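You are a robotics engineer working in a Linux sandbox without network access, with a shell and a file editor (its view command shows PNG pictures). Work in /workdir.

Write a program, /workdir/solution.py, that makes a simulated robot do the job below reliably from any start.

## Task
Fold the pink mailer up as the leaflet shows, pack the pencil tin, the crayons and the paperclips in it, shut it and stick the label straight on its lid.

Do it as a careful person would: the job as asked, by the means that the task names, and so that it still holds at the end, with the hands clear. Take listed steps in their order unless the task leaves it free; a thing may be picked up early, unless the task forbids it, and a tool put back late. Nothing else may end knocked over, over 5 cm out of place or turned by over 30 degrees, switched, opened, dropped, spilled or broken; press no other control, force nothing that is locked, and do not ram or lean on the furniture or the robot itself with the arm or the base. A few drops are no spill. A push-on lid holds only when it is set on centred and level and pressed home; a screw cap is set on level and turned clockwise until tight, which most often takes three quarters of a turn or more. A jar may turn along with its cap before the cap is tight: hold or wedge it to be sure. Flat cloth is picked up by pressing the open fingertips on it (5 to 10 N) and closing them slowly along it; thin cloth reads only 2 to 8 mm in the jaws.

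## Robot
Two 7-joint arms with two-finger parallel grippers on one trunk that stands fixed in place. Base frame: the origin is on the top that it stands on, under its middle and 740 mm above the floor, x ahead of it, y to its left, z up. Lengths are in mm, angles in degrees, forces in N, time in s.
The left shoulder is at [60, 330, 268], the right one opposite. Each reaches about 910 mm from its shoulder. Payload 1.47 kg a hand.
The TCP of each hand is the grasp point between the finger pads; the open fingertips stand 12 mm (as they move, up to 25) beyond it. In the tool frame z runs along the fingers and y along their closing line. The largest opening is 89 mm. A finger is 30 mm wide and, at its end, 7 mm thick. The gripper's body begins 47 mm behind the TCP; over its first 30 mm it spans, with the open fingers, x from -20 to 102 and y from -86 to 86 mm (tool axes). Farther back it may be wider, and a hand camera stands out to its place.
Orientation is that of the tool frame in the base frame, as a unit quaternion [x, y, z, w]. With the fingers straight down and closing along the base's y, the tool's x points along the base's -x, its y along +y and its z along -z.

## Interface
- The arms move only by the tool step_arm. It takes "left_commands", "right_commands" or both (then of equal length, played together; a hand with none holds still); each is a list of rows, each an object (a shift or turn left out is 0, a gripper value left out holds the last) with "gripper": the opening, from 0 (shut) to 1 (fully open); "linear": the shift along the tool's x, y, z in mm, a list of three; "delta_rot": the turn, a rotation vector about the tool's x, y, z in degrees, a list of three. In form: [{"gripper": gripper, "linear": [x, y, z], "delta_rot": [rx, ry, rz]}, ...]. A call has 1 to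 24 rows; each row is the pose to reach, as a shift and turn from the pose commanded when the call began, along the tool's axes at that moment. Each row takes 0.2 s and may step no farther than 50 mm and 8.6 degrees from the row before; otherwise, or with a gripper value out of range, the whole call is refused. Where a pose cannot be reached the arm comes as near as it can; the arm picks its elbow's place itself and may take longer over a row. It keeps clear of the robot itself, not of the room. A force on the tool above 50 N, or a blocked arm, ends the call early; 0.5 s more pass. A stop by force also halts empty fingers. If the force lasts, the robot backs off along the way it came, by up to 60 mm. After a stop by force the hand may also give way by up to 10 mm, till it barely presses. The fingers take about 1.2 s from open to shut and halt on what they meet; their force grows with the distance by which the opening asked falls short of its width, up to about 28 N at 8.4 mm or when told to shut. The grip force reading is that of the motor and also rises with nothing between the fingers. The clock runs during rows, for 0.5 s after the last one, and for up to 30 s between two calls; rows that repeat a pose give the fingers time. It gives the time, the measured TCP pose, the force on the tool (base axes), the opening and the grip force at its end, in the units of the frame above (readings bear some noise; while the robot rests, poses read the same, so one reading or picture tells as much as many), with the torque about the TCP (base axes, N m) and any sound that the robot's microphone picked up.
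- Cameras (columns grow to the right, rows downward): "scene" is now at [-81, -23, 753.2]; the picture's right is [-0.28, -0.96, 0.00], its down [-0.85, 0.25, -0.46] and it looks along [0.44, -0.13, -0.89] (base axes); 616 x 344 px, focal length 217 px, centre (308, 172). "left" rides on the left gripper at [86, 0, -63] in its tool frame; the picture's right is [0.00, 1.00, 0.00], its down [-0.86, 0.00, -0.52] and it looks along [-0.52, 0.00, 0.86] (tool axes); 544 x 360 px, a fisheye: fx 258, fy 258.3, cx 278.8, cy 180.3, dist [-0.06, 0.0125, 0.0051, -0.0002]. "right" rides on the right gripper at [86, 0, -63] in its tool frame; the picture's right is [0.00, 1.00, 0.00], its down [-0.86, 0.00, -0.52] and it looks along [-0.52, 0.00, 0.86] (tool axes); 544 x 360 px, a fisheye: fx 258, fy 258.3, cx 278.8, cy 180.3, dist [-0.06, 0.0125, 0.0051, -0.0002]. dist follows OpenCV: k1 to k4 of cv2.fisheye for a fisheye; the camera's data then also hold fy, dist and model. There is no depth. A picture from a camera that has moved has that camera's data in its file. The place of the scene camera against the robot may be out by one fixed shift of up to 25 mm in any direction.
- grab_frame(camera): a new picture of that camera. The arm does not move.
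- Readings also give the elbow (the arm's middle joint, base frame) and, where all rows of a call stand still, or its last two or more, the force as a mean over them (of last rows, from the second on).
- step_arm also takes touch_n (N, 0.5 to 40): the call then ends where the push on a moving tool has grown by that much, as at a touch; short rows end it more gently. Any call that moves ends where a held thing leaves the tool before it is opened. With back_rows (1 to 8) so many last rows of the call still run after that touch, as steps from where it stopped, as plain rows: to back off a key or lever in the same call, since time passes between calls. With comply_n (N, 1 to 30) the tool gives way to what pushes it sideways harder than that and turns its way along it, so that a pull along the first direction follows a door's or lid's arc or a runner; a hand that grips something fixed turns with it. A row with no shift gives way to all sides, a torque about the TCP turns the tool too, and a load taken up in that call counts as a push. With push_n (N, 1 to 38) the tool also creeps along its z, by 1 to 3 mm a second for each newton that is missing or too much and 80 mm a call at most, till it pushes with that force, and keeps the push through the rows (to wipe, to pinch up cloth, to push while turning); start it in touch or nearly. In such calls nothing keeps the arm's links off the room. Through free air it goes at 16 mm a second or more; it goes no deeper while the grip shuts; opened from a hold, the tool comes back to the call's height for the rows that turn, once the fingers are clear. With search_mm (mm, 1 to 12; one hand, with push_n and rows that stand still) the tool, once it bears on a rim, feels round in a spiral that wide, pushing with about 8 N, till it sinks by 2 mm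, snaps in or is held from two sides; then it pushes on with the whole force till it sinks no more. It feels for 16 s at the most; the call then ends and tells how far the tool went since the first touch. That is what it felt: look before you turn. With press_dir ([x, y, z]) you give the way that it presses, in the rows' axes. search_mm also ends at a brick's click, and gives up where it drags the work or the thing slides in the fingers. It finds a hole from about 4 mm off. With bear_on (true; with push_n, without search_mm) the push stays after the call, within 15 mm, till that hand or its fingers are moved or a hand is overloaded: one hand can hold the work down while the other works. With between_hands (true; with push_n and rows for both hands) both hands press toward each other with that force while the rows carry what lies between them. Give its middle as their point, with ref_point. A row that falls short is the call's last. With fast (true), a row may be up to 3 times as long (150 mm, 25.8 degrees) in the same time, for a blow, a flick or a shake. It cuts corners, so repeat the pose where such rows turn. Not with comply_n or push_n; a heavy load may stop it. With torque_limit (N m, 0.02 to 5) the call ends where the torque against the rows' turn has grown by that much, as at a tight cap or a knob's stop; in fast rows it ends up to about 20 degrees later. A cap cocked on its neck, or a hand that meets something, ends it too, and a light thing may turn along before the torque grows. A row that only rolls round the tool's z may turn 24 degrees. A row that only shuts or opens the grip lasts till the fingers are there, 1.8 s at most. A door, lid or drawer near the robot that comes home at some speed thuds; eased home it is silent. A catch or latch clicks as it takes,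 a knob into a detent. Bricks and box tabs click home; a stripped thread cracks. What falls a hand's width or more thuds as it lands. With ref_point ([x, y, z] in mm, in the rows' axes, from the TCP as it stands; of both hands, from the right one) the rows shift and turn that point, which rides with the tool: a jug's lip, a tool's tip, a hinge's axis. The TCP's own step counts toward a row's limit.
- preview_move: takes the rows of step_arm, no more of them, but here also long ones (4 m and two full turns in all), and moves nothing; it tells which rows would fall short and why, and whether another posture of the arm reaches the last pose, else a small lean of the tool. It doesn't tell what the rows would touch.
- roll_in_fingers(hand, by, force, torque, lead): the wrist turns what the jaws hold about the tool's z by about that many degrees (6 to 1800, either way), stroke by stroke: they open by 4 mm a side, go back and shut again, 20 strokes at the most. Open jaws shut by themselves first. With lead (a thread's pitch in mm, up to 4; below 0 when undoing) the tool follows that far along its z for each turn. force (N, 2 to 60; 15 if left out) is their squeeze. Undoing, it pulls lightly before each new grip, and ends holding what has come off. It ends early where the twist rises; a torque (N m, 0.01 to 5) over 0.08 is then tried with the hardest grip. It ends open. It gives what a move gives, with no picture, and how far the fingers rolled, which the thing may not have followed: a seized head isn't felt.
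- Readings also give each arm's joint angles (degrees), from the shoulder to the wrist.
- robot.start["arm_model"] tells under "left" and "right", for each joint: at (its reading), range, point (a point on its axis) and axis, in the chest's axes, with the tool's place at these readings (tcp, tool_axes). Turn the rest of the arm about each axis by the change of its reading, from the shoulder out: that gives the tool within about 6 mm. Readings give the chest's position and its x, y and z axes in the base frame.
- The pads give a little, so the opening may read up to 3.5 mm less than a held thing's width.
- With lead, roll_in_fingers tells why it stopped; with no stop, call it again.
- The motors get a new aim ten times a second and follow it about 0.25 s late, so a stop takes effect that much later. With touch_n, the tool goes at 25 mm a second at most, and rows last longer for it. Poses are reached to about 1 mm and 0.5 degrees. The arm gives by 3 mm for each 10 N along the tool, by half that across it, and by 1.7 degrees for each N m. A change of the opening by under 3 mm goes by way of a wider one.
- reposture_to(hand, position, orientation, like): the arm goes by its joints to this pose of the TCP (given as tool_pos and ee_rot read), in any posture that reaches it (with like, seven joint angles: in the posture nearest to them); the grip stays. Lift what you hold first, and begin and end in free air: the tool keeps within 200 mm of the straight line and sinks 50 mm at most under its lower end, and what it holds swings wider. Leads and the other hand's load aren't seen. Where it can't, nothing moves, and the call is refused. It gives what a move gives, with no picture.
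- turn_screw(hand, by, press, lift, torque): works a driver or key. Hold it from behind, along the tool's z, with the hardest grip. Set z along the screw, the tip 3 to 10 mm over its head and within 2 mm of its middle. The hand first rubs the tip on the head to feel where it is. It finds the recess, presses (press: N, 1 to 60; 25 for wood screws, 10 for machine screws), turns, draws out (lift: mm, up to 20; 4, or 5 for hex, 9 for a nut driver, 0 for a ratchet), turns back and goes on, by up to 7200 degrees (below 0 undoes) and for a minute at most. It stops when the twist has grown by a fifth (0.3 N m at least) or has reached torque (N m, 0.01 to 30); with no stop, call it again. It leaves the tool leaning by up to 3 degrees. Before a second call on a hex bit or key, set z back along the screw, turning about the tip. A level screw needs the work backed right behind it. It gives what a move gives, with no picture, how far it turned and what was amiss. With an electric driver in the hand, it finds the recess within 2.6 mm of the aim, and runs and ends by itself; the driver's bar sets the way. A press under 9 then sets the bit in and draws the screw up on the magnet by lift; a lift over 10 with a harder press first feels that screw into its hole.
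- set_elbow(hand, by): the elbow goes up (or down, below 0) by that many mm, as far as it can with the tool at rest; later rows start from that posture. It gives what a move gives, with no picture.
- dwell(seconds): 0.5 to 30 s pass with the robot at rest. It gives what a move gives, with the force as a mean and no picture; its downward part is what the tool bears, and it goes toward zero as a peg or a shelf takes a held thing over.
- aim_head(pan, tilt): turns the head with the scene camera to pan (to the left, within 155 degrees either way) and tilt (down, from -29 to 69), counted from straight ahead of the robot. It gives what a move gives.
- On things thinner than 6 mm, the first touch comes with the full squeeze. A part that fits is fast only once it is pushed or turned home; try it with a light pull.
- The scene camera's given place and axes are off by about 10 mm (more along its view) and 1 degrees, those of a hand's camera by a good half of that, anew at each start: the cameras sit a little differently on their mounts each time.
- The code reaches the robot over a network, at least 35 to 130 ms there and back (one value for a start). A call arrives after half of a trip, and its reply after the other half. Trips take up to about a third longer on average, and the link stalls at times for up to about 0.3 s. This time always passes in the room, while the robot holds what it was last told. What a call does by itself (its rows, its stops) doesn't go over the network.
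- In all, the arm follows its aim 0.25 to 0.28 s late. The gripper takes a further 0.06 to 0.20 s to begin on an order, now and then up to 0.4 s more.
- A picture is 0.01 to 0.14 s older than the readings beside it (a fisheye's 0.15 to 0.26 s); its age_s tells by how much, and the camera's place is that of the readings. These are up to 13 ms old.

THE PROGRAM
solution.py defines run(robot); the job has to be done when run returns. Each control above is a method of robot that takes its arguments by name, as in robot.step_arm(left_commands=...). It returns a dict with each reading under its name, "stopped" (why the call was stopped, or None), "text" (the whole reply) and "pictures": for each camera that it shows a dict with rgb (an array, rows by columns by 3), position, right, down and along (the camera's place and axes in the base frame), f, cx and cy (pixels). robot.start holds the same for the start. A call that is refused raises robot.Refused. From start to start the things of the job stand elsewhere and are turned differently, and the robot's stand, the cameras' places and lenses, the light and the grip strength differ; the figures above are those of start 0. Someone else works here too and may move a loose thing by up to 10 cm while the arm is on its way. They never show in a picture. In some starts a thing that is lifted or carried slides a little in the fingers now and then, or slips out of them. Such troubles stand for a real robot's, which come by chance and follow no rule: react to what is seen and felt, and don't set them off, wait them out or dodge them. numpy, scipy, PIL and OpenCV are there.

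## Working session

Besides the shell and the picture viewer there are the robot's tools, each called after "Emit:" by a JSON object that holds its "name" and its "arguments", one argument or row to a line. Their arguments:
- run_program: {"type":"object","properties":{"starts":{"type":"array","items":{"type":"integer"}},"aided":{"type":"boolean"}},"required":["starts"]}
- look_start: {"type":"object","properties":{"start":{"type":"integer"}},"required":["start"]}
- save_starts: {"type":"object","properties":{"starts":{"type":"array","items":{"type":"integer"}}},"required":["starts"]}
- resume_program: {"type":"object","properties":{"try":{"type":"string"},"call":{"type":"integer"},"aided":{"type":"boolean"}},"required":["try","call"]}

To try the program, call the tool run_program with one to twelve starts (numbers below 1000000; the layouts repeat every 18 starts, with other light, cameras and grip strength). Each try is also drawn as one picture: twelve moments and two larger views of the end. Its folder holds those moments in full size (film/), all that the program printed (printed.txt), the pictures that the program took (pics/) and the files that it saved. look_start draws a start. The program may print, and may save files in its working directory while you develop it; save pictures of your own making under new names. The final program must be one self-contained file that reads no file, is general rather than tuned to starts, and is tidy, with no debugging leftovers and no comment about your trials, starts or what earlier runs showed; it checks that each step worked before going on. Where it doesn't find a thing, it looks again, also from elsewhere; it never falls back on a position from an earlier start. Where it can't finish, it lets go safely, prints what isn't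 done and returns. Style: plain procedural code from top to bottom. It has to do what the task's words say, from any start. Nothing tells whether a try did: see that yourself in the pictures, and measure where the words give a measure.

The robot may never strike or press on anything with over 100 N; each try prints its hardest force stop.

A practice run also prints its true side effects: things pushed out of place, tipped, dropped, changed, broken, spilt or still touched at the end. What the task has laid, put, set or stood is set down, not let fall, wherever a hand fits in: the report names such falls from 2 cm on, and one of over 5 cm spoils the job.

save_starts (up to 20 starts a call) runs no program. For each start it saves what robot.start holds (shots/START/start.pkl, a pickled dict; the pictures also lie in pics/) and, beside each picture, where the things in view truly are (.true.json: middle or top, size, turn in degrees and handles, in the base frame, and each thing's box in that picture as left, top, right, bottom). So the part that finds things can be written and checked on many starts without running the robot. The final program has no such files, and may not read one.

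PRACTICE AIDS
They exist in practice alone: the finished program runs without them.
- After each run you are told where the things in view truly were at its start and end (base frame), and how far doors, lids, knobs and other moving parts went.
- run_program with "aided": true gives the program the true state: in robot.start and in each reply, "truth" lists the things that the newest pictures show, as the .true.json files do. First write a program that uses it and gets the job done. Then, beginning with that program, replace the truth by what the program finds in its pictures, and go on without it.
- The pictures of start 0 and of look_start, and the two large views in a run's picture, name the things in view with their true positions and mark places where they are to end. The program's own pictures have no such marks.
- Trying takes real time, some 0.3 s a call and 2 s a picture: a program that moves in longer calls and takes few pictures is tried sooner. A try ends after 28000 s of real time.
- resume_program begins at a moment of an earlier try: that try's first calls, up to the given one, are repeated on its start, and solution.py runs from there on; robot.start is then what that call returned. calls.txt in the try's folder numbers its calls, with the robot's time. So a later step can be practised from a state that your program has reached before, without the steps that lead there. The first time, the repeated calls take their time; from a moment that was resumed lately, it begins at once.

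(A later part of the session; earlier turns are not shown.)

```bash
cd /workdir && sed -n 1,480p dev/job.py
```

```text
# ---------------------------------------------------------------- finding things

def look(*cameras):
    wait(0.5)
    return [take_picture(camera) for camera in cameras]


def survey(swing=6):
    for hand in sorted(HANDS, key=lambda hand: -abs(tool_pose(hand)[1, 3])):
        park(hand, swing)
    return look('scene', *HANDS)


def spot(name, views, calibrate=False):
    """Look for the flat mailer, the label on its feeder or one of the goods in some pictures; tell whether it is there."""
    if name == 'mailer':
        shape = {'pink': mailer_faces({})}
        guesses = [search(views, [('pink', shape['pink'], 1)], 2, 8)]
    elif name == 'label':
        shape, rim = FEEDER, [slab(-59, 59, 52, 91), slab(-59, -52, -25, 52), slab(52, 59, -25, 52)]
        guess = search(views, [('white', shape['white'], 0.4), ('dark', rim, 0.6)], 75, 5)
        guesses = [guess + (0, 0, turn) for turn in (0, 90, 180, 270)]
    else:
        colour, size = GOODS[name]
        shape = {colour: cuboid(*size)}
        guesses = [search(views, [(colour, shape[colour][:1], 1)], size[2], 5)]
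    reaches = (16, 10, 6, 4, 3) if name == 'mailer' else (8, 5, 3)
    fits = [fit_outline(views, lying(shape), guess, (40, 40, 20), reaches, calibrate) for guess in guesses]
    numbers, share = max(fits, key=lambda fit: fit[1])
    if share < 0.45:
        return False
    if name == 'mailer':
        st.mailer = flat_pose(*numbers)
    else:
        corners = np.vstack(sum(shape.values(), []))
        st.places[name] = flat_pose(*numbers)
        st.blocks[name] = st.places[name] @ pose((corners.max(0) + corners.min(0)) / 2), np.ptp(corners, axis=0) / 2, 0
    return True


def find(name, views, calibrate=False):
    """Find a thing in these pictures, or else in new ones from other places."""
    swings = [55, -25, 6]
    while not spot(name, views, calibrate):
        if not swings:
            raise Failed(f'the {name} could not be found')
        views = survey(swings.pop(0))


def look_over_table():
    """Find the table and all things. The flat mailer, seen from all round, shows how the cameras really sit."""
    note(st.robot.aim_head(pan=0, tilt=65))
    views = survey()
    st.table = find_table(views)
    find('mailer', views, calibrate=True)
    middle = np.array([300, 0.6 * st.mailer[1, 3], 270])
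    for hand in HANDS:
        outward = (middle - st.model[hand]['point'][0]) * (1, 1, 0)
        for turn in (-115, 0, 115):
            travel(hand, [(pose(middle, tool_axes(-UP, spin(UP * turn) @ outward)), 0)])
            views += look(hand)
        park(hand)
    find('mailer', views, calibrate=True)
    st.table = find_table(views[:3])
    for name in (*GOODS, 'label'):
        find(name, views)


def see_mailer(side, gauged=None):
    """Look at the half-made mailer from one end, and measure its place and its loose creases anew.

    The gauged crease is first sought over its whole range.
    """
    hand, outward = hand_on(side), unit(side * U - 0.8 * V)

    def model(numbers):
        return lying({'pink': mailer_faces({**st.folds, **dict(zip(loose, numbers[3:]))})})(numbers[:3])

    def covered(angle):
        faces = [carry(st.mailer, face) for face in mailer_faces({**st.folds, gauged: angle})]
        return sum(np.sum(silhouette(view, faces) * (view.looks['pink'] - 0.35)) for view in views[:2])

    loose = [name for name in st.folds if name not in st.locked]
    for lean, height, reach in ((20, 240, 12), (5, 310, 30)):
        travel(hand, on_mailer(tips_at((side * 175, -85, height), leaning(outward, lean, outward))))
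        views = look(hand, 'scene', OTHER[hand])
        if gauged:
            st.folds[gauged] = max(range(0, 125, 4), key=lambda angle: covered(angle) - 2 * abs(angle - st.folds[gauged]))
        guess = [*st.mailer[:2, 3], heading(st.mailer[:, 0])] + [st.folds[name] for name in loose]
        numbers, share = fit_outline(views, model, guess, [20, 20, 8] + [4] * len(loose), (reach, 8, 5, 3))
        if share > 0.4:
            st.mailer = flat_pose(*numbers[:3])
            st.folds.update(zip(loose, numbers[3:]))
            return
    raise Failed('the mailer does not look as it should')


# ---------------------------------------------------------------- hand poses on the mailer

FRONT, BACK = np.array([0, -64, 1.5]), np.array([0, 64, 1.5])


def on_mailer(*path):
    return [(st.mailer @ target, opening) for target, opening in path]


def offset(waypoint, by):
    return pose(st.mailer[:3, :3] @ by) @ waypoint[0], waypoint[1]


def above(waypoint, height):
    return offset(waypoint, height * UP)


def leaning(toward, angle, camera):
    """Axes of a hand that points down, with its wrist leaning toward one side."""
    return spin(np.cross(UP, unit(toward)) * angle) @ tool_axes(-UP, camera)


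def hand_on(side):
    """The hand that works at the mailer's +u end (side 1) or its -u end (side -1)."""
    return 'left' if side * st.mailer[1, 0] > 0 else 'right'


def tip_height(hand):
    half = width(hand) / 2 + 7
    corners = [(x, y, tip_reach(min(width(hand), OPEN))) for x in (-15, 15) for y in (-half, half)]
    return carry(tool_pose(hand), corners)[:, 2].min()


def pushing(point, normal, axes):
    """The shut hand with its fingertips against a point of a panel that faces along normal."""
    x, y, z = normal @ axes
    clearance = 15 * abs(x) + max(half * abs(y) + back * z for half, back in ((7, 0), (13, 15), (13, 27)))
    return on_mailer(tips_at(point + normal * clearance, axes))[0]


def front_flap(side):
    return SimpleNamespace(frame=flat_pose(side * 30, -64, 0), length=75, camera=side)


def side_flap(side, v):
    return SimpleNamespace(frame=flat_pose(side * 183, v, side * 90), length=82 + 3 * (abs(v) > 8), camera=-side)


def on_edge(flap, angle, lean, opening=OPEN, depth=0.0, bite=0.0):
    """The open hand with the inside of one finger behind the free edge of a flap that stands at an angle.

    The finger reaches past the edge by depth and aims into it by bite.
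    """
    axes = leaning(-V, lean, flap.camera * U)
    point = carry(turn_about(1.5 * UP, -U * angle), (0, bite - flap.length, 0.7))
    return st.mailer @ flap.frame @ tips_at(point + depth * axes[:, 2], axes, opening, -V)[0], opening


def on_front_wall(u, lean=0.0, floor=0.0, wall=90.0):
    """The shut hand on the front wall, leaning toward the nearer end, for angles of the floor and the wall to the table."""
    end = np.sign(u) * U
    motion = pose(128 * np.array([0, 1 - cos(floor), sin(floor)])) @ turn_about(FRONT, U * (90 - wall))
    return st.mailer @ motion @ tips_at((u, -64, 46), leaning(end, lean, end), 3)[0], 0


def behind_lid(side, angle):
    """The open hand with one finger under the lid's wing, for an angle of the back wall."""
    over = np.interp(angle, (80, 105), (0, 1))
    axes = (spin(-U * np.interp(angle, (60, 90), (5, 0)))
            @ leaning(side * U, np.interp(angle, (25, 80), (5, 28)), side * U + 0.36 * over * V))
    depth = np.interp(angle, (25, 85), (35, 25))
    point = carry(turn_about(BACK, U * angle), (side * (126 - 22 * over), 251 - depth * over, 0.7))
    return on_mailer(tips_at(point + depth * (1 - over) * axes[:, 2], axes, OPEN, V))[0]


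def on_back(side, angle, radius):
    """The shut hand behind the back wall or the lid, so far from the back wall's crease."""
    along, normal = np.array([0, cos(angle), sin(angle)]), np.array([0, sin(angle), -cos(angle)])
    point = BACK + side * np.interp(radius, (66, 246), (25, 65)) * U + radius * along + 1.5 * normal
    return pushing(point, normal, leaning(V, np.interp(angle, (60, 125), (0, 8)), side * U))


def behind_ear(side, end, angle):
    """The shut hand outside an ear of the back wall (end 1) or the front wall (end -1)."""
    along, normal = np.array([(side * cos(angle), -end * sin(angle), 0), (side * sin(angle), end * cos(angle), 0)])
    turn, lean, height, radius = 0, 25, 34, 48
    if end > 0:
        turn, lean, height, radius = (np.interp(angle, (15, 75), ends) for ends in ((0, 48), (48, 35), (24, 28), (51, 48)))
    point = [side * 104.5, end * 72, height] + radius * along + 1.5 * normal
    return pushing(point, normal, spin(-side * turn * UP) @ leaning(side * U, lean, -V))


def under_side(side, radius, angle, lean=25, opening=60):
    """The open hand with its outer finger under a side flap, so far from the outer wall's crease."""
    point = np.array([side * (108 + radius * cos(angle)), 0, 1.5 + radius * sin(angle)])
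    return on_mailer(tips_at(point, leaning(side * U, lean, -V), opening, side * U))[0]


def astride_side(side, u, z, lean, opening):
    """The hand astride a side wall, with its outer fingertip at u and z."""
    axes = spin(U * min(lean, 6)) @ leaning(side * U, lean, -V)
    return on_mailer(tips_at((side * u, -12, z), axes, opening, side * U))[0]


def lid_frames(lid, tuck):
    """Frames on the lid's crease and on the tuck flap's: z runs along the panel, and y out of its outer face."""
    first = pose((0, 64, 76.5), spin(U * lid))
    return first, first @ pose(125 * UP, spin(U * tuck))


def on_tuck_flap(side, lid, tuck, opening, back=0):
    axes = leaning(side * U, 55, side * U)
    return st.mailer @ lid_frames(lid, tuck)[1] @ tips_at((side * 62, 0, 42) - back * axes[:, 2], axes, 3)[0], opening


def behind_wing(side, angle):
    along, normal = np.array([(side * cos(angle), -sin(angle), 0), (side * sin(angle), cos(angle), 0)])
    axes = spin(-side * np.interp(angle, (10, 150), (18, 58)) * UP) @ leaning(side * U, 72, -side * U)
    return pushing([side * 97, 64 - 10 * cos(angle), 146] + 48 * along + 1.5 * normal, normal, axes)


def over_lid(side, lid, radius, lean, opening):
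    """The hand astride the tuck flap's crease, with its rear fingertip on the lid."""
    point = carry(lid_frames(lid, 0)[0], (side * 20, 1.5, radius))
    return on_mailer(tips_at(point, leaning(-V, lean, side * U), opening, V))[0]


def tucking(side, lid, tuck, lean):
    """The same, with its front fingertip on the tuck flap."""
    first, second = lid_frames(lid, tuck)
    _, depth, radius = carry(np.linalg.inv(first) @ second, (0, 1.5, 45))
    opening = (1.5 - depth) / cos(lid - lean)
    return over_lid(side, lid, radius - opening * sin(lid - lean), lean, opening)


# ---------------------------------------------------------------- holding the mailer

def bear_down(hand, newtons):
    """Press straight down on what lies just under the fingertips, and keep pressing."""
    for _ in range(2):
        shift(hand, (0, 0, 0), rest=7, push_n=newtons, bear_on=True, comply_n=2, press_dir=(-st.aim[hand][2, :3]).tolist())
        if force(hand)[2] > 0.6 * newtons:
            return
    raise Failed(f'the {hand} hand found nothing to press on')


def hold_down(hand, point, axes, newtons):
    down = pushing(np.array(point), UP, axes)
    travel(hand, [above(down, 130), down])
    move(hand, [above(down, 3)])
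    bear_down(hand, newtons)


def let_up(hand, height=130):
    shift(hand, 25 * UP, step=12)
    settle(hand)
    shift(hand, (height - 25) * UP)


def step_aside(side):
    let_up(hand_on(side), 50)
    shift(hand_on(side), st.mailer[:3, :3] @ (side * 90, 0, 90))


def holds_card(hand):
    return 1.5 < width(hand) < 5.5


def take_front_wall(side, lean=4):
    """Pinch the front wall, which holds the mailer still for the other hand."""
    hand = hand_on(side)
    for _ in range(3):
        closing = [(offset(on_front_wall(side * 45, lean), -opening / 7 * V)[0], opening) for opening in (70, 55, 40, 25, 10, 0)]
        travel(hand, [above(closing[0], 100), closing[0]])
        if not move(hand, closing, rest=5) and holds_card(hand):
            st.folds['front'] = 89
            return
        leave_front_wall(side)
        see_mailer(side)
    raise Failed('the front wall could not be held')


def leave_front_wall(side):
    grip(hand_on(side), 40)
    let_up(hand_on(side), 110)


def overbend(hand, path, seconds):
    """Push a panel along a path and hold it there while its crease takes a set; tell whether it pushed back."""
    stopped = move(hand, path)
    wait(seconds)
    return not stopped and np.linalg.norm(force(hand)) > 0.45


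# ---------------------------------------------------------------- the workplace

def table_edge():
    """How far ahead of the robot the table ends."""
    return 300 + table_room((300, 0))


def moved_to(place, path):
    return [(place @ np.linalg.inv(st.mailer) @ target, opening) for target, opening in path]


def creasing(side):
    return [on_front_wall(side * 30, 0, floor, wall) for floor, wall in ((0, 90), (72, 90), (0, 115), (0, 139))]


def choose_workplace(side):
    """A place where the mailer's front faces away from the robot, its lid has room to rise and both hands can work.

    Neither the mailer on its way there nor the hands at their work may meet other things.
    """
    work = [(side, creasing(side)), (-side, [behind_lid(-side, angle) for angle in (24, 80, 138)]),
            (-side, [on_back(-side, 56, 246), on_back(-side, 156, 66)])]
    for end in (1, -1):
        work += [(end, [offset(behind_ear(end, 1, -35), (end * 45, 15, 10)), behind_ear(end, 1, 60), behind_ear(end, -1, 0)]),
                 (end, [on_edge(side_flap(end, -34 * (end != side)), 0, 4, bite=-14), astride_side(end, 275, 60, 45, 64)])]
    balls = [hand_balls([target], opening) for _, path in work for target, opening in moved_to(pose(), path)]
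    middles, radii = np.concatenate([ball[0] for ball in balls], 1), np.concatenate([ball[1] for ball in balls])
    rim = np.vstack([np.linspace(face, np.roll(face, 1, axis=0), 7).reshape(-1, 3) for face in mailer_faces({'front': 90})])
    lid, pinch, things = rim[rim[:, 1] > 139], np.array([side * 30, -64, 0]), list(st.blocks.values())
    posts = [(-10, 0)] + [st.model[hand]['point'][0][:2] for hand in HANDS]

    def crowding(x, y, yaw):
        goal, turn = flat_pose(x, y, yaw), wrap(yaw - heading(st.mailer[:, 0]))
        way = carry(goal, pinch) - carry(st.mailer, pinch)
        slide = np.array([carry(pose(way * part) @ st.mailer @ turn_about(pinch, UP * turn * part), rim)
                          for part in (0.2, 0.4, 0.6, 0.8, 1)])
        gaps = np.linalg.norm(carry(goal, lid)[:, None, :2] - posts, axis=2).min(0)
        lacks = [2 * (10 - room((slide, 0), things).min()), 3 * (8 - room((carry(goal, middles), radii), things)[0]),
                 3 * (60 - gaps[0]), 0.5 * (62 - gaps[1:].min()), 0.4 * (x + 46 - table_edge())]
        return np.maximum(lacks, 0).sum() + 0.05 * abs(abs(y) - 175) + 0.3 * abs(yaw - 90) + 0.05 * abs(x - 380)

    farthest, best = min(table_edge() - 30, 396), (np.inf, None)
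    places = [(farthest - back, np.sign(st.mailer[1, 3]) * y, yaw)
              for back in (0, 16, 36) for y in range(70, 261, 15) for yaw in range(75, 106, 5)]
    for cost, place in sorted((crowding(*place), place) for place in places)[:40]:
        for end, path in work:
            if cost < best[0]:
                cost += max(22 - rate_postures(hand_on(end), moved_to(flat_pose(*place), path))[1][0], 0)
        best = min(best, (cost, place), key=lambda option: option[0])
    return flat_pose(*best[1])


# ---------------------------------------------------------------- folding

def feel_edge(hand, flap, newtons):
    """Skim the table with one fingertip till it pushes on a flap's edge; give the bite and the height aimed at."""
    lift = 3.0
    for bite, height in ((-11, 2.0), (-8, 1.2), (-5, 0.8), (-2, -0.3)):
        move(hand, [above(on_edge(flap, 0, 4, bite=bite), lift)], rest=1)
        lift += height - tip_height(hand)
    push = 0
    while push < newtons - 1.5 and bite < 22 and force(hand)[2] < 15:
        bite += np.clip((newtons - push) / 1.3, 1, 5) + 2 * (bite < 0)
        move(hand, [above(on_edge(flap, 0, 4, bite=bite), lift)], step=4, rest=3)
        push = -force(hand) @ (st.mailer @ flap.frame)[:3, 1] - 0.4 * max(force(hand)[2], 0)
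    return bite, lift + max(force(hand)[2], 0) / 3


def reach_flap(hand, flap, afterwards):
    travel(hand, [above(on_edge(flap, 0, 4, bite=-14), 110), on_edge(flap, 0, 4), on_edge(flap, 20, 25), *afterwards])


def prise(hand, flap, newtons):
    """Lift a flat flap by one fingertip that pushes on its edge, till its crease takes a set; tell whether it came."""
    move(hand, [above(on_edge(flap, 0, 4, bite=-14), height) for height in (50, 6)])
    bite, lift = feel_edge(hand, flap, newtons)
    arc = [above(on_edge(flap, angle, 4, bite=bite + newtons * angle / 250), lift) for angle in np.linspace(0, 47, 9)]
    move(hand, arc, rest=8)
    came = -force(hand) @ (st.mailer @ flap.frame)[:3, 1] > 1.3
    move(hand, [on_edge(flap, angle, 4, bite=bite) for angle in (40, 33, 26)] + [on_edge(flap, 23, 4, bite=-14)])
    return came


def raise_front_wall(side):
    """One hand holds the floor; the other lifts the front wall, and ends pinching it upright.

    Gives the workplace, for which the arm's posture has been chosen too.
    """
    hand, flap = hand_on(side), front_flap(side)
    for attempt in range(5):
        before, workplace = st.mailer, choose_workplace(side)
        hold_down(OTHER[hand], (side * 15, 48, 3), leaning(-side * U, 28, -side * U), 30)
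        reach_flap(hand, flap, [on_front_wall(side * 30), *moved_to(workplace, creasing(side))])
        if spot('mailer', look(hand, 'scene')) and np.linalg.norm((st.mailer - before)[:3, 3]) < 12 \
                and prise(hand, flap, 12 + attempt):
            path = [on_edge(flap, 22, 15, 70, 0, -14), on_edge(flap, 20, 25, 60, 19, -14), on_edge(flap, 20, 25, 60, 19)]
            path += [on_edge(flap, angle, min(25, 90 - angle), min(60, 115 - angle), 18 + angle / 8) for angle in range(30, 91, 10)]
            move(hand, path + [on_front_wall(side * 30)], rest=5)
            if holds_card(hand):
                st.folds['front'] = 89
                step_aside(-side)
                return workplace
            grip(hand, 60)
        let_up(hand)
        let_up(OTHER[hand])
        find('mailer', survey())
    raise Failed('the front wall could not be lifted')


def move_to_workplace(side, workplace):
    """Slide the mailer by its front wall."""
    st.mailer = workplace
    if move(hand_on(side), [on_front_wall(side * 30)], step=12, rest=2) or not holds_card(hand_on(side)):
        raise Failed('the mailer could not be moved into the clear')


def break_long_creases(side):
    """Lift the floor by the front wall while the back wall is held flat; then bend the front wall well past upright."""
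    hand, helper = hand_on(side), hand_on(-side)
    hold_down(helper, (side * 15, 100, 3), leaning(-side * U, 28, -side * U), 22)
    overbend(hand, [on_front_wall(side * 30, floor=angle) for angle in np.linspace(7, 72, 10)], 3)
    move(hand, [on_front_wall(side * 30, floor=angle) for angle in (60, 50, 40, 34)])
    step_aside(-side)
    move(hand, [on_front_wall(side * 30, floor=angle) for angle in (25, 15, 7, 0)], rest=2)
    path = [on_front_wall(side * 30, wall=angle) for angle in np.linspace(90, 139, 8)]
    overbend(hand, path, 4)
    move(hand, path[::-1] + [on_front_wall(side * 30, wall=82)], rest=2)
    if not holds_card(hand):
        raise Failed('the front wall slipped from the fingers')
    st.folds.update(front=80, back=28, lid=0)
    hold_down(helper, (-side * 70, 20, 3), leaning(-side * U, 20, -side * U), 10)
    leave_front_wall(side)
    hold_down(hand, (side * 176, -8, 3), leaning(side * U, 30, -V), 30)
    let_up(helper)
    see_mailer(-side, 'back')


def raise_back_wall(side):
    """Swing the back wall up by a finger under the lid's wing."""
    hand = hand_on(side)
    for _ in range(3):
        path = [behind_lid(side, angle) for angle in np.linspace(np.clip(st.folds['back'] - 3, 14, 40), 138, 14)]
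        clear = offset(path[0], 16 * V)
        travel(hand, [above(clear, 90), clear, *path[::3]])
        move(hand, [clear])
        move(hand, path[1:], rest=10)
        move(hand, path[:4:-1] + [offset(path[5], (side * 70, 0, 30))])
        st.folds['back'] = 70
        see_mailer(side, 'back')
        if st.folds['back'] > 52:
            return
    raise Failed('the back wall could not be raised')


def crease_back_wall(side):
    """Push the lid far over, then press on the back wall itself, so that it springs back to upright."""
    hand = hand_on(side)
    for over in (157, 161):
        path = [on_back(side, angle, 246) for angle in np.linspace(st.folds['back'] - 14, 135, 10)]
        down = [on_back(side, 134, 110)] + [on_back(side, angle, 66) for angle in np.linspace(130, over, 6)]
        travel(hand, [above(path[0], 100), *path[::3], down[-1]])
        move(hand, path)
        overbend(hand, down, 5)
        move(hand, down[::-1] + path[:1:-1] + [above(path[2], 70)])
        st.folds['back'] = 85
        see_mailer(side, 'back')
        if st.folds['back'] > 74:
            return
    raise Failed('the back wall does not stay up')


def fold_ears(side):
    hand = hand_on(side)
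    back, front = ([behind_ear(side, end, angle) for angle in np.linspace(first, 153, 14)] for end, first in ((1, -35), (-1, 0)))
    ways = ([offset(back[0], (side * out, 15, up)) for out, up in ((45, 110), (45, 10), (0, 0))],
            [offset(front[0], (0, -20, up)) for up in (75, 0)])
    travel(hand, ways[0] + back[::4] + front[::4])
    for way, path in zip(ways, (back, front)):
        move(hand, way)
        overbend(hand, path, 4)
        move(hand, path[:6:-1] + [offset(path[7], (side * 15, 0, 80))])
    st.folds['ears', side] = 88
    st.locked.add(('ears', side))


def raise_side(side, v):
    """Prise a side flap off the table, get a finger under it and sweep it past upright."""
```

```bash
cd /workdir && sed -n 480,860p dev/job.py
```

```text
    """Prise a side flap off the table, get a finger under it and sweep it past upright."""
    hand, flap = hand_on(side), side_flap(side, v)
    for attempt in range(5):
        reach_flap(hand, flap, [under_side(side, 113, 108)])
        if prise(hand, flap, 5.5):
            arc = [under_side(side, np.interp(angle, (3, 56), (146, 113)), angle) for angle in np.linspace(3, 108, 16)]
            move(hand, [under_side(side, 172, 9, 15, 70), under_side(side, 162, 3)])
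            overbend(hand, arc, 4)
            move(hand, arc[:7:-1] + [offset(arc[8], (side * 15, 0, 70))])
            st.folds.update({('outer', side): 45, ('ridge', side): 10, ('inner', side): 10})
            return
    raise Failed('a side wall could not be raised')


def right_lid(side):
    """Hold the lid upright for a while, so that the back wall's ears lie level under the side walls."""
    hand = hand_on(side)
    path = [on_back(side, angle, 246) for angle in np.linspace(st.folds['back'] - 12, 93, 5)]
    travel(hand, [above(path[0], 80), *path[::4]])
    overbend(hand, path, 8)
    move(hand, [on_back(side, 80, 246), above(on_back(side, 80, 246), 70)])
    st.folds['back'] = 87


def roll_side(side):
    """Raise a side wall with one finger while the other rolls its inner half over the ears; press till the tabs click."""
    hand, clicks = hand_on(side), st.clicks
    way = [astride_side(side, 280, 130, 25, 64), astride_side(side, 275, 60, 45, 64)]
    path = [astride_side(side, 110, *row) for row in (
        (58, 45, 64), (54, 15, 62), (48, 5, 60), (36, 0, 56), (29, 0, 50), (23, 0, 42), (18, 0, 32), (14, 0, 24), (13, 0, 18), (13, 0, 12))]
    travel(hand, way + path[::9])
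    move(hand, way)
    for stretch in range(0, len(path), 2):
        move(hand, path[stretch:stretch + 2], step=12, rest=2)
    if st.clicks == clicks:
        grip(hand, 0)
    if st.clicks == clicks:
        move(hand, [astride_side(side, 110, z, 0, 12) for z in (13, 13, 13, 11, 9)], rest=2)
    for opening, newtons in ((12, 15), (12, 25), (12, 36), (0, 36)):
        if st.clicks == clicks:
            shift(hand, (0, 0, 0), opening, rest=10, push_n=newtons)
    move(hand, [astride_side(side, 114, z, 0, 19) for z in (10, 12, 16, 30)], rest=2)
    if st.clicks == clicks:
        raise Failed('the tabs of a side wall did not click home')
    for name in ('outer', 'ridge', 'inner'):
        st.folds[name, side] = 90
        st.locked.add((name, side))


def fold_mailer():
    side = 1 if st.mailer[1, 3] * st.mailer[1, 0] > 0 else -1
    near, far = hand_on(side), hand_on(-side)
    workplace = raise_front_wall(side)
    park(far)
    move_to_workplace(side, workplace)
    break_long_creases(side)
    raise_back_wall(-side)
    crease_back_wall(-side)
    fold_ears(-side)
    hold_down(far, (-side * 170, 0, 3), leaning(-side * U, 20, -V), 30)
    let_up(near)
    fold_ears(side)
    see_mailer(side)
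    raise_side(side, 0)
    take_front_wall(side)
    let_up(far)
    raise_side(-side, -34)
    see_mailer(-side, ('outer', -side))
    right_lid(-side)
    roll_side(-side)
    grip(far, 0)
    leave_front_wall(side)
    roll_side(side)
    for hand in (near, far):
        grip(hand, 30)
        let_up(hand)
    park(near)
    see_mailer(-side)


# ---------------------------------------------------------------- packing

def holding(lean, roll=0.0):
    """The hand across a thing that lies along u, leaning toward its camera at the +u end."""
    height = 4 + 15 * abs(sin(lean)) + 20 * abs(sin(roll))
    return tips_at(height * UP, spin(U * roll) @ leaning(U, lean, U), 48)[0]


def slots_for(name, lean):
    """The hand's poses that lay a thing in the mailer: the two small boxes across its floor, the tin along them on top."""
    if name == 'pencil tin':
        return [st.mailer @ flat_pose(8 * end, -10, 90 - 90 * end, 20) @ holding(min(lean, 16), 8 * end) for end in (1, -1)]
    return [st.mailer @ flat_pose(*{'crayons': (31, 5), 'paperclips': (-31, 2)}[name], -90, 3) @ holding(np.clip(lean, 12, 19))]


def plan_grasp(name):
    """The hand, its pose on a thing, its opening and its pose in the mailer that leave the most room."""
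    place = st.places[name]
    others = robot_blocks() + mailer_blocks() + [block for other, block in st.blocks.items() if other != name]
    options = sorted((abs(lean - 12) / 3 + abs(twist) / 3 + abs(roll), end + twist, lean, roll)
                     for end in (0, 180) for twist in (0, -22, 22) for lean in (12, 2, 19, 28) for roll in (0, -7, 7))
    best = -np.inf, None
    for hand in sorted(HANDS, key=lambda hand: np.linalg.norm(place[:3, 3] - st.model[hand]['point'][0])):
        margins = [rate_postures(hand, [above((slot, 0), 120), (slot, 0)])[1][0] for slot in slots_for(name, 12)]
        for cost, turn, lean, roll in options:
            if min(max(margins), 35) - cost <= best[0]:
                break
            grasp, opening = flat_pose(0, 0, turn) @ holding(lean, roll), 66 if turn % 180 == 0 else 80
            path = [(place @ grasp @ pose(-110 * UP), opening), (place @ grasp, opening)]
            score = min(rate_postures(hand, path)[1][0], 25 + 4 * hand_room(path, others), max(margins), 35) - cost
            if score > best[0]:
                best = score, (hand, grasp, opening, slots_for(name, lean)[np.argmax(margins)])
    return best[1]


def is_packed(name):
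    return all(abs(carry(np.linalg.inv(st.mailer), st.places[name][:3, 3])[:2]) < (95, 55))


def holds_goods(hand):
    return 42 < width(hand) < 55 and st.opening[hand] == 0


def has_moved(before, after):
    gap = np.linalg.inv(before) @ after
    return np.linalg.norm(gap[:3, 3]) > 15 or abs(wrap(heading(gap[:, 0]), 180)) > 10


def pack(name):
    for _ in range(6):
        hand, grasp, opening, slot = plan_grasp(name)
        planned = st.places[name]
        park(OTHER[hand])
        travel(hand, [(planned @ grasp @ pose(-110 * UP), opening), (planned @ grasp, opening)])
        if not spot(name, look(hand, 'scene')):
            find(name, survey())
            continue
        if has_moved(planned, st.places[name]):
            continue
        grasp = st.places[name] @ flat_pose(0, 0, 180 * (planned[:, 0] @ st.places[name][:, 0] < 0)) @ grasp
        move(hand, [(grasp @ pose(-30 * UP), opening)], step=25, rest=1)
        if not move(hand, [(grasp, opening)], touch_n=8):
            grip(hand, 0)
        if not holds_goods(hand):
            grip(hand, OPEN if width(hand) > 55 else opening)
        move(hand, [(grasp @ pose(-110 * UP), st.opening[hand])], step=25)
        del st.blocks[name]
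        if holds_goods(hand):
            travel(hand, [above((slot, 0), 125), (slot, 0)], load=70)
        if holds_goods(hand):
            move(hand, [above((slot, 0), 90)], rest=1)
            move(hand, [above((slot, 0), -6)], touch_n=5)
            grip(hand, 59)
            let_up(hand, 150)
        find(name, look(hand))
        if is_packed(name):
            del st.blocks[name]
            return
    raise Failed(f'the {name} could not be packed')


def pack_goods():
    for name in GOODS:
        pack(name)


# ---------------------------------------------------------------- shutting

def crease_tuck_flap(side):
    hand = hand_on(side)
    for _ in range(3):
        fold = [on_tuck_flap(side, -angle / 14, angle, 0) for angle in np.linspace(0, 132, 14)]
        clear = on_tuck_flap(side, 0, 0, 70, 100)
        travel(hand, [clear, *fold[::4], fold[-1]])
        move(hand, [on_tuck_flap(side, 0, 0, 70)])
        grip(hand, 0)
        if holds_card(hand):
            overbend(hand, fold, 4)
            move(hand, fold[:8:-1] + [on_tuck_flap(side, 0, 76, 0)])
            grip(hand, 25)
            move(hand, [on_tuck_flap(side, 0, 76, 25, 100)])
            st.folds['tuck'] = 70
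            return
        grip(hand, 70)
        move(hand, [clear])
        see_mailer(side)
    raise Failed('the tuck flap could not be folded')


def fold_wing(side):
    hand = hand_on(side)
    path = [behind_wing(side, angle) for angle in np.linspace(0, 170, 18)]
    way = [offset(path[0], (side * out, back, up)) for out, back, up in ((70, 10, 50), (55, 42, 20), (0, 42, 0))]
    travel(hand, way + path[1::4])
    move(hand, way)
    overbend(hand, path, 5)
    move(hand, path[:7:-1] + [offset(path[8], (side * 50, 0, 40))])
    st.folds['wing', side] = 96
    see_mailer(side, ('wing', side))


def hold_ridge(side):
    """Press on the top of a side wall with a hand that lies nearly level, out of the lid's way."""
    hand = hand_on(side)
    down, = on_mailer(tips_at((side * 102, -30, 85), leaning(side * U, 72, -V)))
    travel(hand, [offset(down, (side * 70, 0, 30)), down])
    move(hand, [above(down, 12), above(down, 3)])
    bear_down(hand, 12)


def lower_lid(side):
    """One finger brings the lid down while the other keeps the tuck flap curled in behind the front wall."""
    hand = hand_on(side)
    first = over_lid(side, 0, 108, -38, 62)
    way = [offset(first, (0, 35, up)) for up in (80, 10)] + [first]
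    path = [tucking(side, *row) for row in ((3, 85, -27), (6, 98, -18), (10, 108, -10), (20, 113, -2), (30, 113, 4),
                                            (40, 113, 10), (50, 113, 15), (56, 113, 18), (62, 113, 20), (67, 110, 20))]
    home = [over_lid(side, *row) for row in ((72, 64, 16, 80), (80, 68, 10, 84), (88, 70, 0, 84), (89, 72, -10, 80))]
    travel(hand, way + path[::3] + home[::2])
    move(hand, way)
    for waypoint in path + home[:1]:
        move(hand, [waypoint], step=15)
    shift(OTHER[hand], 12 * UP, step=6)
    shift(OTHER[hand], st.mailer[:3, :3] @ (-side * 80, 0, 30))
    move(hand, home[1:], step=6)
    let_up(hand, 60)


def shut_mailer():
    side = 1 if st.mailer[1, 3] > 0 else -1
    near, far = hand_on(side), hand_on(-side)
    park(near)
    see_mailer(-side)
    take_front_wall(side, 20)
    park(far)
    st.mailer = flat_pose(min(table_edge() - 70, 360), side * 50, 90 + side * 4)
    move(near, [on_front_wall(side * 45, 20)], step=12)
    see_mailer(-side)
    crease_tuck_flap(-side)
    fold_wing(-side)
    leave_front_wall(side)
    park(near)
    take_front_wall(-side, 20)
    fold_wing(side)
    hold_ridge(side)
    leave_front_wall(-side)
    lower_lid(-side)
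    st.folds.update({'front': 90, 'back': 90, 'lid': 90, 'tuck': 90, ('wing', 1): 95, ('wing', -1): 95})
    st.locked.update(set(st.folds) - {'lid'})
    down = pushing(np.array([0, -40, 76]), UP, tool_axes(-UP, -side * U))
    move(far, [above(down, 70)])
    move(far, [above(down, 5)], step=10)
    bear_down(far, 8)
    height = tip_height(far)
    let_up(far)
    park(near)
    see_mailer(-side, 'lid')
    if height > 79 or st.folds['lid'] < 85:
        raise Failed('the lid did not go home')


# ---------------------------------------------------------------- labelling

def on_label(frame, corner, pitch, camera, opening=0, back=0):
    """The hand at a front corner of a label that lies level at a pose. The corner bends up along the fingers."""
    axes = leaning(-V, 90 - pitch, camera * U)
    return frame @ tips_at((corner * 35, -17, 0.7) - (14 + back) * axes[:, 2], axes, opening)[0], opening


def laying(corner, camera, droop, opening=0, back=0):
    """The hand with the label's far edge on the lid, while the label still slopes down by an angle."""
    frame = st.mailer @ pose((12, 68.5 - 67 * cos(min(droop, 35)), 76 + 67 * sin(droop)))
    return on_label(frame, corner, 35, camera, opening, back)


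def plan_peeling():
    """The hand, corner, pitch and side of the camera with the most room, at the feeder and over the lid."""
    top = st.places['label'] @ pose(75 * UP)
    hand = min(HANDS, key=lambda hand: np.linalg.norm(top[:3, 3] - st.model[hand]['point'][0]))
    at_lid = {camera: rate_postures(hand, [laying(0, camera, 90), laying(0, camera, 0)])[1][0] for camera in (1, -1)}

    def score(option):
        path = [on_label(top @ pose(by), *option, 34) for by in (-45 * V, 0 * V, 100 * UP)]
        clear = hand_room(path, robot_blocks() + mailer_blocks())
        return min(rate_postures(hand, path)[1][0], clear + 10, at_lid[option[2]], 30) - abs(option[1] - 24) / 3

    return hand, *max(((corner, pitch, camera) for corner in (1, -1) for pitch in (24, 16, 32) for camera in (1, -1)), key=score)


def peel_label():
    """Pinch a corner of the label and roll it up sideways till the label comes off the feeder."""
    for _ in range(5):
        planned = st.places['label']
        hand, corner, pitch, camera = plan_peeling()
        outward = unit((planned[:3, 3] - st.model[hand]['point'][0]) + 100 * (U - planned[:3, 1]))
        travel(hand, [tips_at(planned[:3, 3] + 110 * outward + 200 * UP, leaning(outward, 25, outward))])
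        find('label', look(hand))
        if has_moved(planned, st.places['label']):
            continue
        top = st.places['label'] @ pose(75 * UP)
        way = [on_label(top @ pose(by), corner, pitch, camera, 34) for by in ((0, -60, 40), -45 * V, 0 * V)]
        travel(hand, way)
        move(hand, way[1:], step=15, rest=2)
        grip(hand, 0)
        for roll in (5, 10, 20, 30, 45):
            rolled = on_label(top @ turn_about((corner * 16.7, 0, 0), -V * roll * corner), corner, pitch, camera)
            move(hand, [rolled], rest=4)
            move(hand, [above(rolled, 3)], rest=4)
            if np.linalg.norm(force(hand)) < 1.5:
                move(hand, [above(rolled, 15)], step=4)
                move(hand, [above(rolled, 50), above(on_label(top, corner, 35, camera), 120)])
                return hand, corner, camera
        grip(hand, 10)
        move(hand, [on_label(top, corner, pitch, camera, 10, 50)], step=4)
    raise Failed('the label did not come off its feeder')


def stick_label():
    for hand in HANDS:
        park(hand)
    hand, corner, camera = peel_label()
    helper = OTHER[hand]
    aside = U if helper == hand_on(1) else -U
    path = [laying(corner, camera, droop) for droop in (90, 60, 43, 33, 23, 16, 9, 3, 0)]
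    travel(hand, [above(path[0], 50), path[-1]], load=90)
    move(hand, path, step=5, rest=3)
    hold_down(helper, (12, 10, 76), leaning(aside + 0.3 * V, 40, aside), 10)
    grip(hand, 10)
    move(hand, [laying(corner, camera, 0, 10, 45)], step=2)
    move(hand, [above(laying(corner, camera, 0, 10, 70), 80)])
    park(hand)
    let_up(helper, 40)
    for u, v in ((0, 1), (1, 1), (1, 0), (-1, 0), (-1, 1), (-1, -1), (0, -1), (1, -1)):
        down = pushing(np.array([12 + 33 * u, 1.5 + 33 * v, 76]), UP, tool_axes(-UP, aside))
        move(helper, [(pose(25 * UP) @ st.aim[helper], 0), above(down, 28), above(down, 3)])
        shift(helper, (0, 0, 0), rest=6, push_n=8)
    let_up(helper)
    see_mailer(aside[0])


# ---------------------------------------------------------------- the job

def start_up(robot):
    st.robot, st.reading, st.model = robot, robot.start, robot.start['arm_model']
    st.chest = np.array(robot.start['chest position'])
    st.aim = {hand: tool_pose(hand) for hand in HANDS}
    st.opening = {hand: width(hand) for hand in HANDS}
    st.casts, st.mounts = {}, {camera: np.zeros(6) for camera in ('scene', *HANDS)}
    st.mailer, st.folds, st.locked = pose(), {}, set()
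    st.places, st.blocks, st.clicks = {}, {}, 0


def let_go():
    """Set down what a hand still carries, and take both hands off the work."""
    for hand in HANDS:
        if holds_goods(hand):
            shift(hand, -tip_height(hand) * UP, touch_n=5)
        grip(hand, min(width(hand) + 14, OPEN))
        let_up(hand)


def run(robot):
    start_up(robot)
    steps = [(look_over_table, 'finding the things'), (fold_mailer, 'folding the mailer'), (pack_goods, 'packing it'),
             (shut_mailer, 'shutting it'), (stick_label, 'sticking the label on')]
    for index, (step, _) in enumerate(steps):
        try:
            step()
        except (Failed, robot.Refused) as trouble:
            print(f'Stopped: {trouble}. Not done: {", ".join(words for _, words in steps[index:])}.')
            let_go()
            return
    for hand in HANDS:
        park(hand)
    print('The mailer is folded, packed, shut and labelled.')
```

```bash
cd /workdir && cat dev/dbg.py; cat b; cat o; cat f; ls dev
```

```text
# ================================================================ DEV ONLY
import pickle, builtins, time as _time, traceback
LOG=[]; TR={}; SHOWN={}
def P(*a):
    with open('out.txt','a') as f: builtins.print(*a,file=f)
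class Spy:
    def __init__(s,r):
        s.r=r; s.start=dict(r.start); s.Refused=r.Refused; s.n=0; s.shots=[]; s.t=r.start.get('time',0)
        s.start.setdefault('arm_model',MODEL); s.seen(s.start)
    def seen(s,r):
        s.t=r.get('time',s.t)
        for t in r.get('truth',[]): TR[t['name'].replace('pink mailer ','')]=dict(t,t=s.t)
    def __getattr__(s,name):
        def f(**kw):
            try: r=getattr(s.r,name)(**kw)
            except s.r.Refused as e:
                s.n+=1; P(f'  #{s.n} REFUSED',name,str(e)[:150],np.round(kw.get('position',0)),np.round(kw.get('like',0))); raise
            s.n+=1; s.seen(r)
            if name=='grab_frame': s.shots.append(r['pictures'][kw['camera']])
            LOG.append((s.n,name,kw,{k:v for k,v in r.items() if k not in('pictures','text')}))
            ex={k:v for k,v in r.items() if not k.startswith(('left_','right_','chest','head','left joints','right joints','stopped','stops so')) and k not in('text','time','truth','pictures','taken')}
            if ex: P(f'  #{s.n} EXTRA',str(ex)[:250])
            if r.get('stopped') and 'as was asked' not in r['stopped']: P(f'  #{s.n} STOP',r['stopped'][:130])
            if name=='reposture_to':
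                d=np.array(r[kw['hand']+'_joint angles'])-kw['like']
                if abs(d).max()>15: P(f'  #{s.n} posture',kw['hand'],np.round(kw['like']),'got',r[kw['hand']+'_joint angles'])
            return r
        return f
MODEL= {'left': {'at': [41.91, 4.95, 7.93, 95.48, -0.69, 79.62, -130.06], 'range': [[-175.0, 175.0], [-116.0, 118.0], [-175.0, 175.0], [-3.0, 181.0], [-175.0, 175.0], [-95.0, 178.0], [-175.0, 175.0]], 'point': [[60.0, 330.0, 0.0], [60.0, 330.0, 0.0], [78.8, 313.1, 291.9], [112.5, 273.1, 287.5], [339.1, 5.2, 302.0], [339.1, 5.2, 302.0], [388.0, -53.0, 205.0]], 'axis': [[0.0, 0.0, -1.0], [0.668, 0.7442, 0.0], [-0.0642, 0.0576, -0.9963], [0.7639, 0.6452, -0.0119], [-0.6331, 0.7528, 0.1802], [0.7654, 0.6436, 0.0], [0.0, 0.0, 1.0]], 'slides': [False, False, False, False, False, False, False], 'tcp': [388.0, -53.0, 55.2], 'tool_axes': [[-1.0, 0.0, 0.0], [0.0, 1.0, 0.0], [0.0, 0.0, -1.0]]}, 'right': {'at': [-89.46, -14.88, 0.58, 124.01, 0.15, 70.87, 91.05], 'range': [[-175.0, 175.0], [-116.0, 118.0], [-175.0, 175.0], [-3.0, 181.0], [-175.0, 175.0], [-95.0, 178.0], [-175.0, 175.0]], 'point': [[60.0, -330.0, 0.0], [60.0, -330.0, 0.0], [59.3, -254.8, 283.2], [60.3, -305.5, 296.7], [66.9, -654.4, 257.6], [66.9, -654.4, 257.6], [68.3, -730.4, 160.6]], 'axis': [[0.0, 0.0, 1.0], [1.0, 0.0095, 0.0], [-0.0024, 0.2567, 0.9665], [0.9998, 0.0193, -0.0026], [0.0173, -0.9446, -0.3278], [0.9998, 0.0184, 0.0], [0.0, 0.0, -1.0]], 'slides': [False, False, False, False, False, False, False], 'tcp': [68.3, -730.4, 10.8], 'tool_axes': [[-1.0, 0.0, 0.0], [0.0, 1.0, 0.0], [0.0, 0.0, -1.0]]}}
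FLAT={'pink mailer':(0,0),'front wall':(0,-64),'back wall':(0,64),'right outer wall':(108,0),'left outer wall':(-108,0)}
def true_frame():
    now=st.robot.t; A=[];B=[];w=0
    for n,uv in FLAT.items():
        if n in TR and TR[n]['t']==now:
            A.append(complex(*uv)); B.append(complex(*TR[n].get('pivot',TR[n]['centre'])[:2]))
            if 'axis' in TR[n]: w+=4000*complex(*TR[n]['axis'][:2])/(complex(*uv)/abs(complex(*uv))*-1j)
    if not A: return None
    A=np.array(A);B=np.array(B); w+=np.sum((B-B.mean())*np.conj(A-A.mean()))
    if TR['pink mailer']['t']==now: w+=3000*np.exp(1j*np.radians(TR['pink mailer']['yaw']))
    w/=abs(w); c=B.mean()-w*A.mean()
    return flat_pose(c.real,c.imag,np.degrees(np.angle(w)))
SH={'front wall':'F','back wall':'B','lid':'L','tuck flap':'T'}
for _s in('left','right'):
    for _n,_k in (('front ear','fe'),('back ear','be'),('outer wall','o'),('wall top','t'),('inner wall','i'),('lid wing','w')): SH[_s+' '+_n]=('+' if _s=='right' else '-')+_k
EV=[]; STATES={}; FIT=[]; VIEWS=[]; RESUME=None
def D(tag):
    now=st.robot.t; T=true_frame(); B=st.mailer; s=''; E=None
    if T is not None: E=np.linalg.inv(B)@T; E=(E[0,3],E[1,3],heading(E[:,0])); s="d(%.0f,%.0f,%.1f)"%E
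    m=TR.get('pink mailer')
    if m and m['t']==now and (m['tilt']>1 or m['centre'][2]>3): s+=f" z{m['centre'][2]:.0f} tilt{m['tilt']}"
    for n in ('lid','left back ear','right back ear'):
        if 'back wall' in TR and TR['back wall']['t']!=now and n in TR and TR[n]['t']==now:
            q=carry(np.linalg.inv(B if T is None else T),TR[n]['pivot']); TR['back wall']=dict(TR['back wall'],t=now+1e-9,now=heading((q[1]-64,q[2]-1.5))); break
    ch=[n for n in SH if n in TR and abs(TR[n]['now']-SHOWN.get(n,0))>2]
    a=' '.join(f"{SH[n]}{TR[n]['now']:.0f}" for n in ch); SHOWN.update({n:TR[n]['now'] for n in ch})
    f=' '.join(h[0].upper()+str((B[:3,:3].T@force(h)).round(1).tolist()).replace(' ','') for h in HANDS if np.linalg.norm(force(h))>(.4 if 'overb' in tag else 2))
    P(f"#{st.robot.n} {now:.0f}s {tag} {s} {a} {f}")
    EV.append(dict(n=st.robot.n,t=now,tag=tag,err=E,truth=dict(TR),mailer=B,folds=dict(st.folds),F={h:B[:3,:3].T@force(h) for h in HANDS}))
    STATES[st.robot.n]=pickle.dumps({k:v for k,v in vars(st).items() if k not in('robot','reading')})
    if m and m['centre'][2]<-10: raise Failed('fell')
def key(k): return k[0] if isinstance(k,str) else '-+'[k[1]>0]+k[0][0]
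def hook(name):
    g=globals()[name]
    def f(*a,**k):
        n0=len(FIT); r=g(*a,**k); x=' '.join(str(v)[:5] for v in a[:1] if isinstance(v,(str,int)))
        if isinstance(r,(bool,np.bool_)): x+=' ok' if r else ' NO'
        if name=='see_mailer': x+=f" q{FIT[-1]:.2f}{'!'*(len(FIT)-n0-1)} <"+' '.join(f'{key(n)}{v:.0f}' for n,v in st.folds.items() if n not in st.locked)+'>'
        if name=='spot':
            x+=f' q{max(FIT[n0:]):.2f}'
            if r and a[0] in TR: t=TR[a[0]]; p=st.places[a[0]]; x+=' e(%.0f,%.0f,%.0f)'%(*(p[:2,3]-t['centre'][:2]),wrap(heading(p[:,0])-t['yaw'],360 if a[0]=='label' else 180))
        if name=='feel_edge': x+=' bite%.0f z%.1f'%(r[0],tip_height(a[0]))
        if name=='choose_workplace': x+=' %.0f,%.0f,%.0f'%(*r[:2,3],heading(r[:,0]))
        if name=='plan_peeling': x+=str(r)
        if name in('pack','stick_label','peel_label'):
            t=TR.get(a[0] if a else 'label')
            if t: x+=f" at{carry(np.linalg.inv(st.mailer),t['centre']).round()} yaw{wrap(t['yaw']-heading(st.mailer[:,0])):.0f} tilt{t['tilt']}"
        D(name+' '+x); return r
    globals()[name]=f
for _n in 'spot see_mailer bear_down take_front_wall overbend feel_edge prise raise_front_wall choose_workplace move_to_workplace fold_ears raise_side right_lid roll_side pack crease_tuck_flap lower_lid plan_peeling peel_label stick_label'.split(): hook(_n)
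_fit=fit_outline
def fit_outline(*a,**k):
    r=_fit(*a,**k); FIT.append(r[1]); return r
_look=look
def look(*c):
    n=len(st.robot.shots); r=_look(*c)
    pickle.dump(dict(shots=st.robot.shots[n:],cams=c,reading={k:v for k,v in st.reading.items() if k not in('pictures','text')},truth=dict(TR),frame=true_frame(),st={k:v for k,v in vars(st).items() if k not in('robot','reading')}),open(f'look{st.robot.n:03d}.pkl','wb')); return r
_run=run
def run(robot):
    t0=_time.time(); robot=Spy(robot); bp=builtins.print
    globals()['print']=lambda *a:(bp(*a),P(*a))
    try:
        if RESUME:
            vars(st).update(pickle.loads(RESUME)); st.robot=robot; wait(0.5); resumed()
        else: _run(robot)
    except Exception: P(traceback.format_exc()[-900:])
    P('end',round(robot.t),'real',round(_time.time()-t0),'cpu',round(_time.process_time()))
    pickle.dump(LOG,open('log.pkl','wb')); pickle.dump((EV,STATES),open('ev.pkl','wb'))
#!/bin/bash
cd /workdir; f=""; for x in "$@"; do f="$f dev/$x.py"; done; cat $f > solution.py; python dev/lint.py; date +%H:%M:%S
#!/bin/bash
# ./o [from-line] [start] [width]: out.txt of the last run without stale angles
date +%H:%M; cd /workdir; n=$(ls runs | sort -V | tail -1 | cut -d_ -f1)
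for d in runs/${n}_start${2:-*}; do echo $d; tail -n ${1:-+1} $d/out.txt | sed -E 's/ [-+A-Z][a-z]*-?[0-9]+\?//g; s/(-?[0-9]+)\.[0-9]([],])/\1\2/g' | cut -c1-${3:-190}; done
#!/bin/bash
cd /workdir; echo "$@" | tr ' ' '\n' | OMP_NUM_THREADS=1 OPENBLAS_NUM_THREADS=1 xargs -P2 -n1 python dev/fake.py 2>&1 | sort -n
cam.py
core.py
dbg.py
dbg_old.py
e1.py
e2.py
e3.py
e4.py
e5.py
env.py
fake.py
job.py
job_old.py
lg.py
lib0.py
lint.py
mont.py
see.py
t1.py
t2.py
vis.py
x1.py
x2.py
x3.py
x4.py
x5.py
zz.py
```

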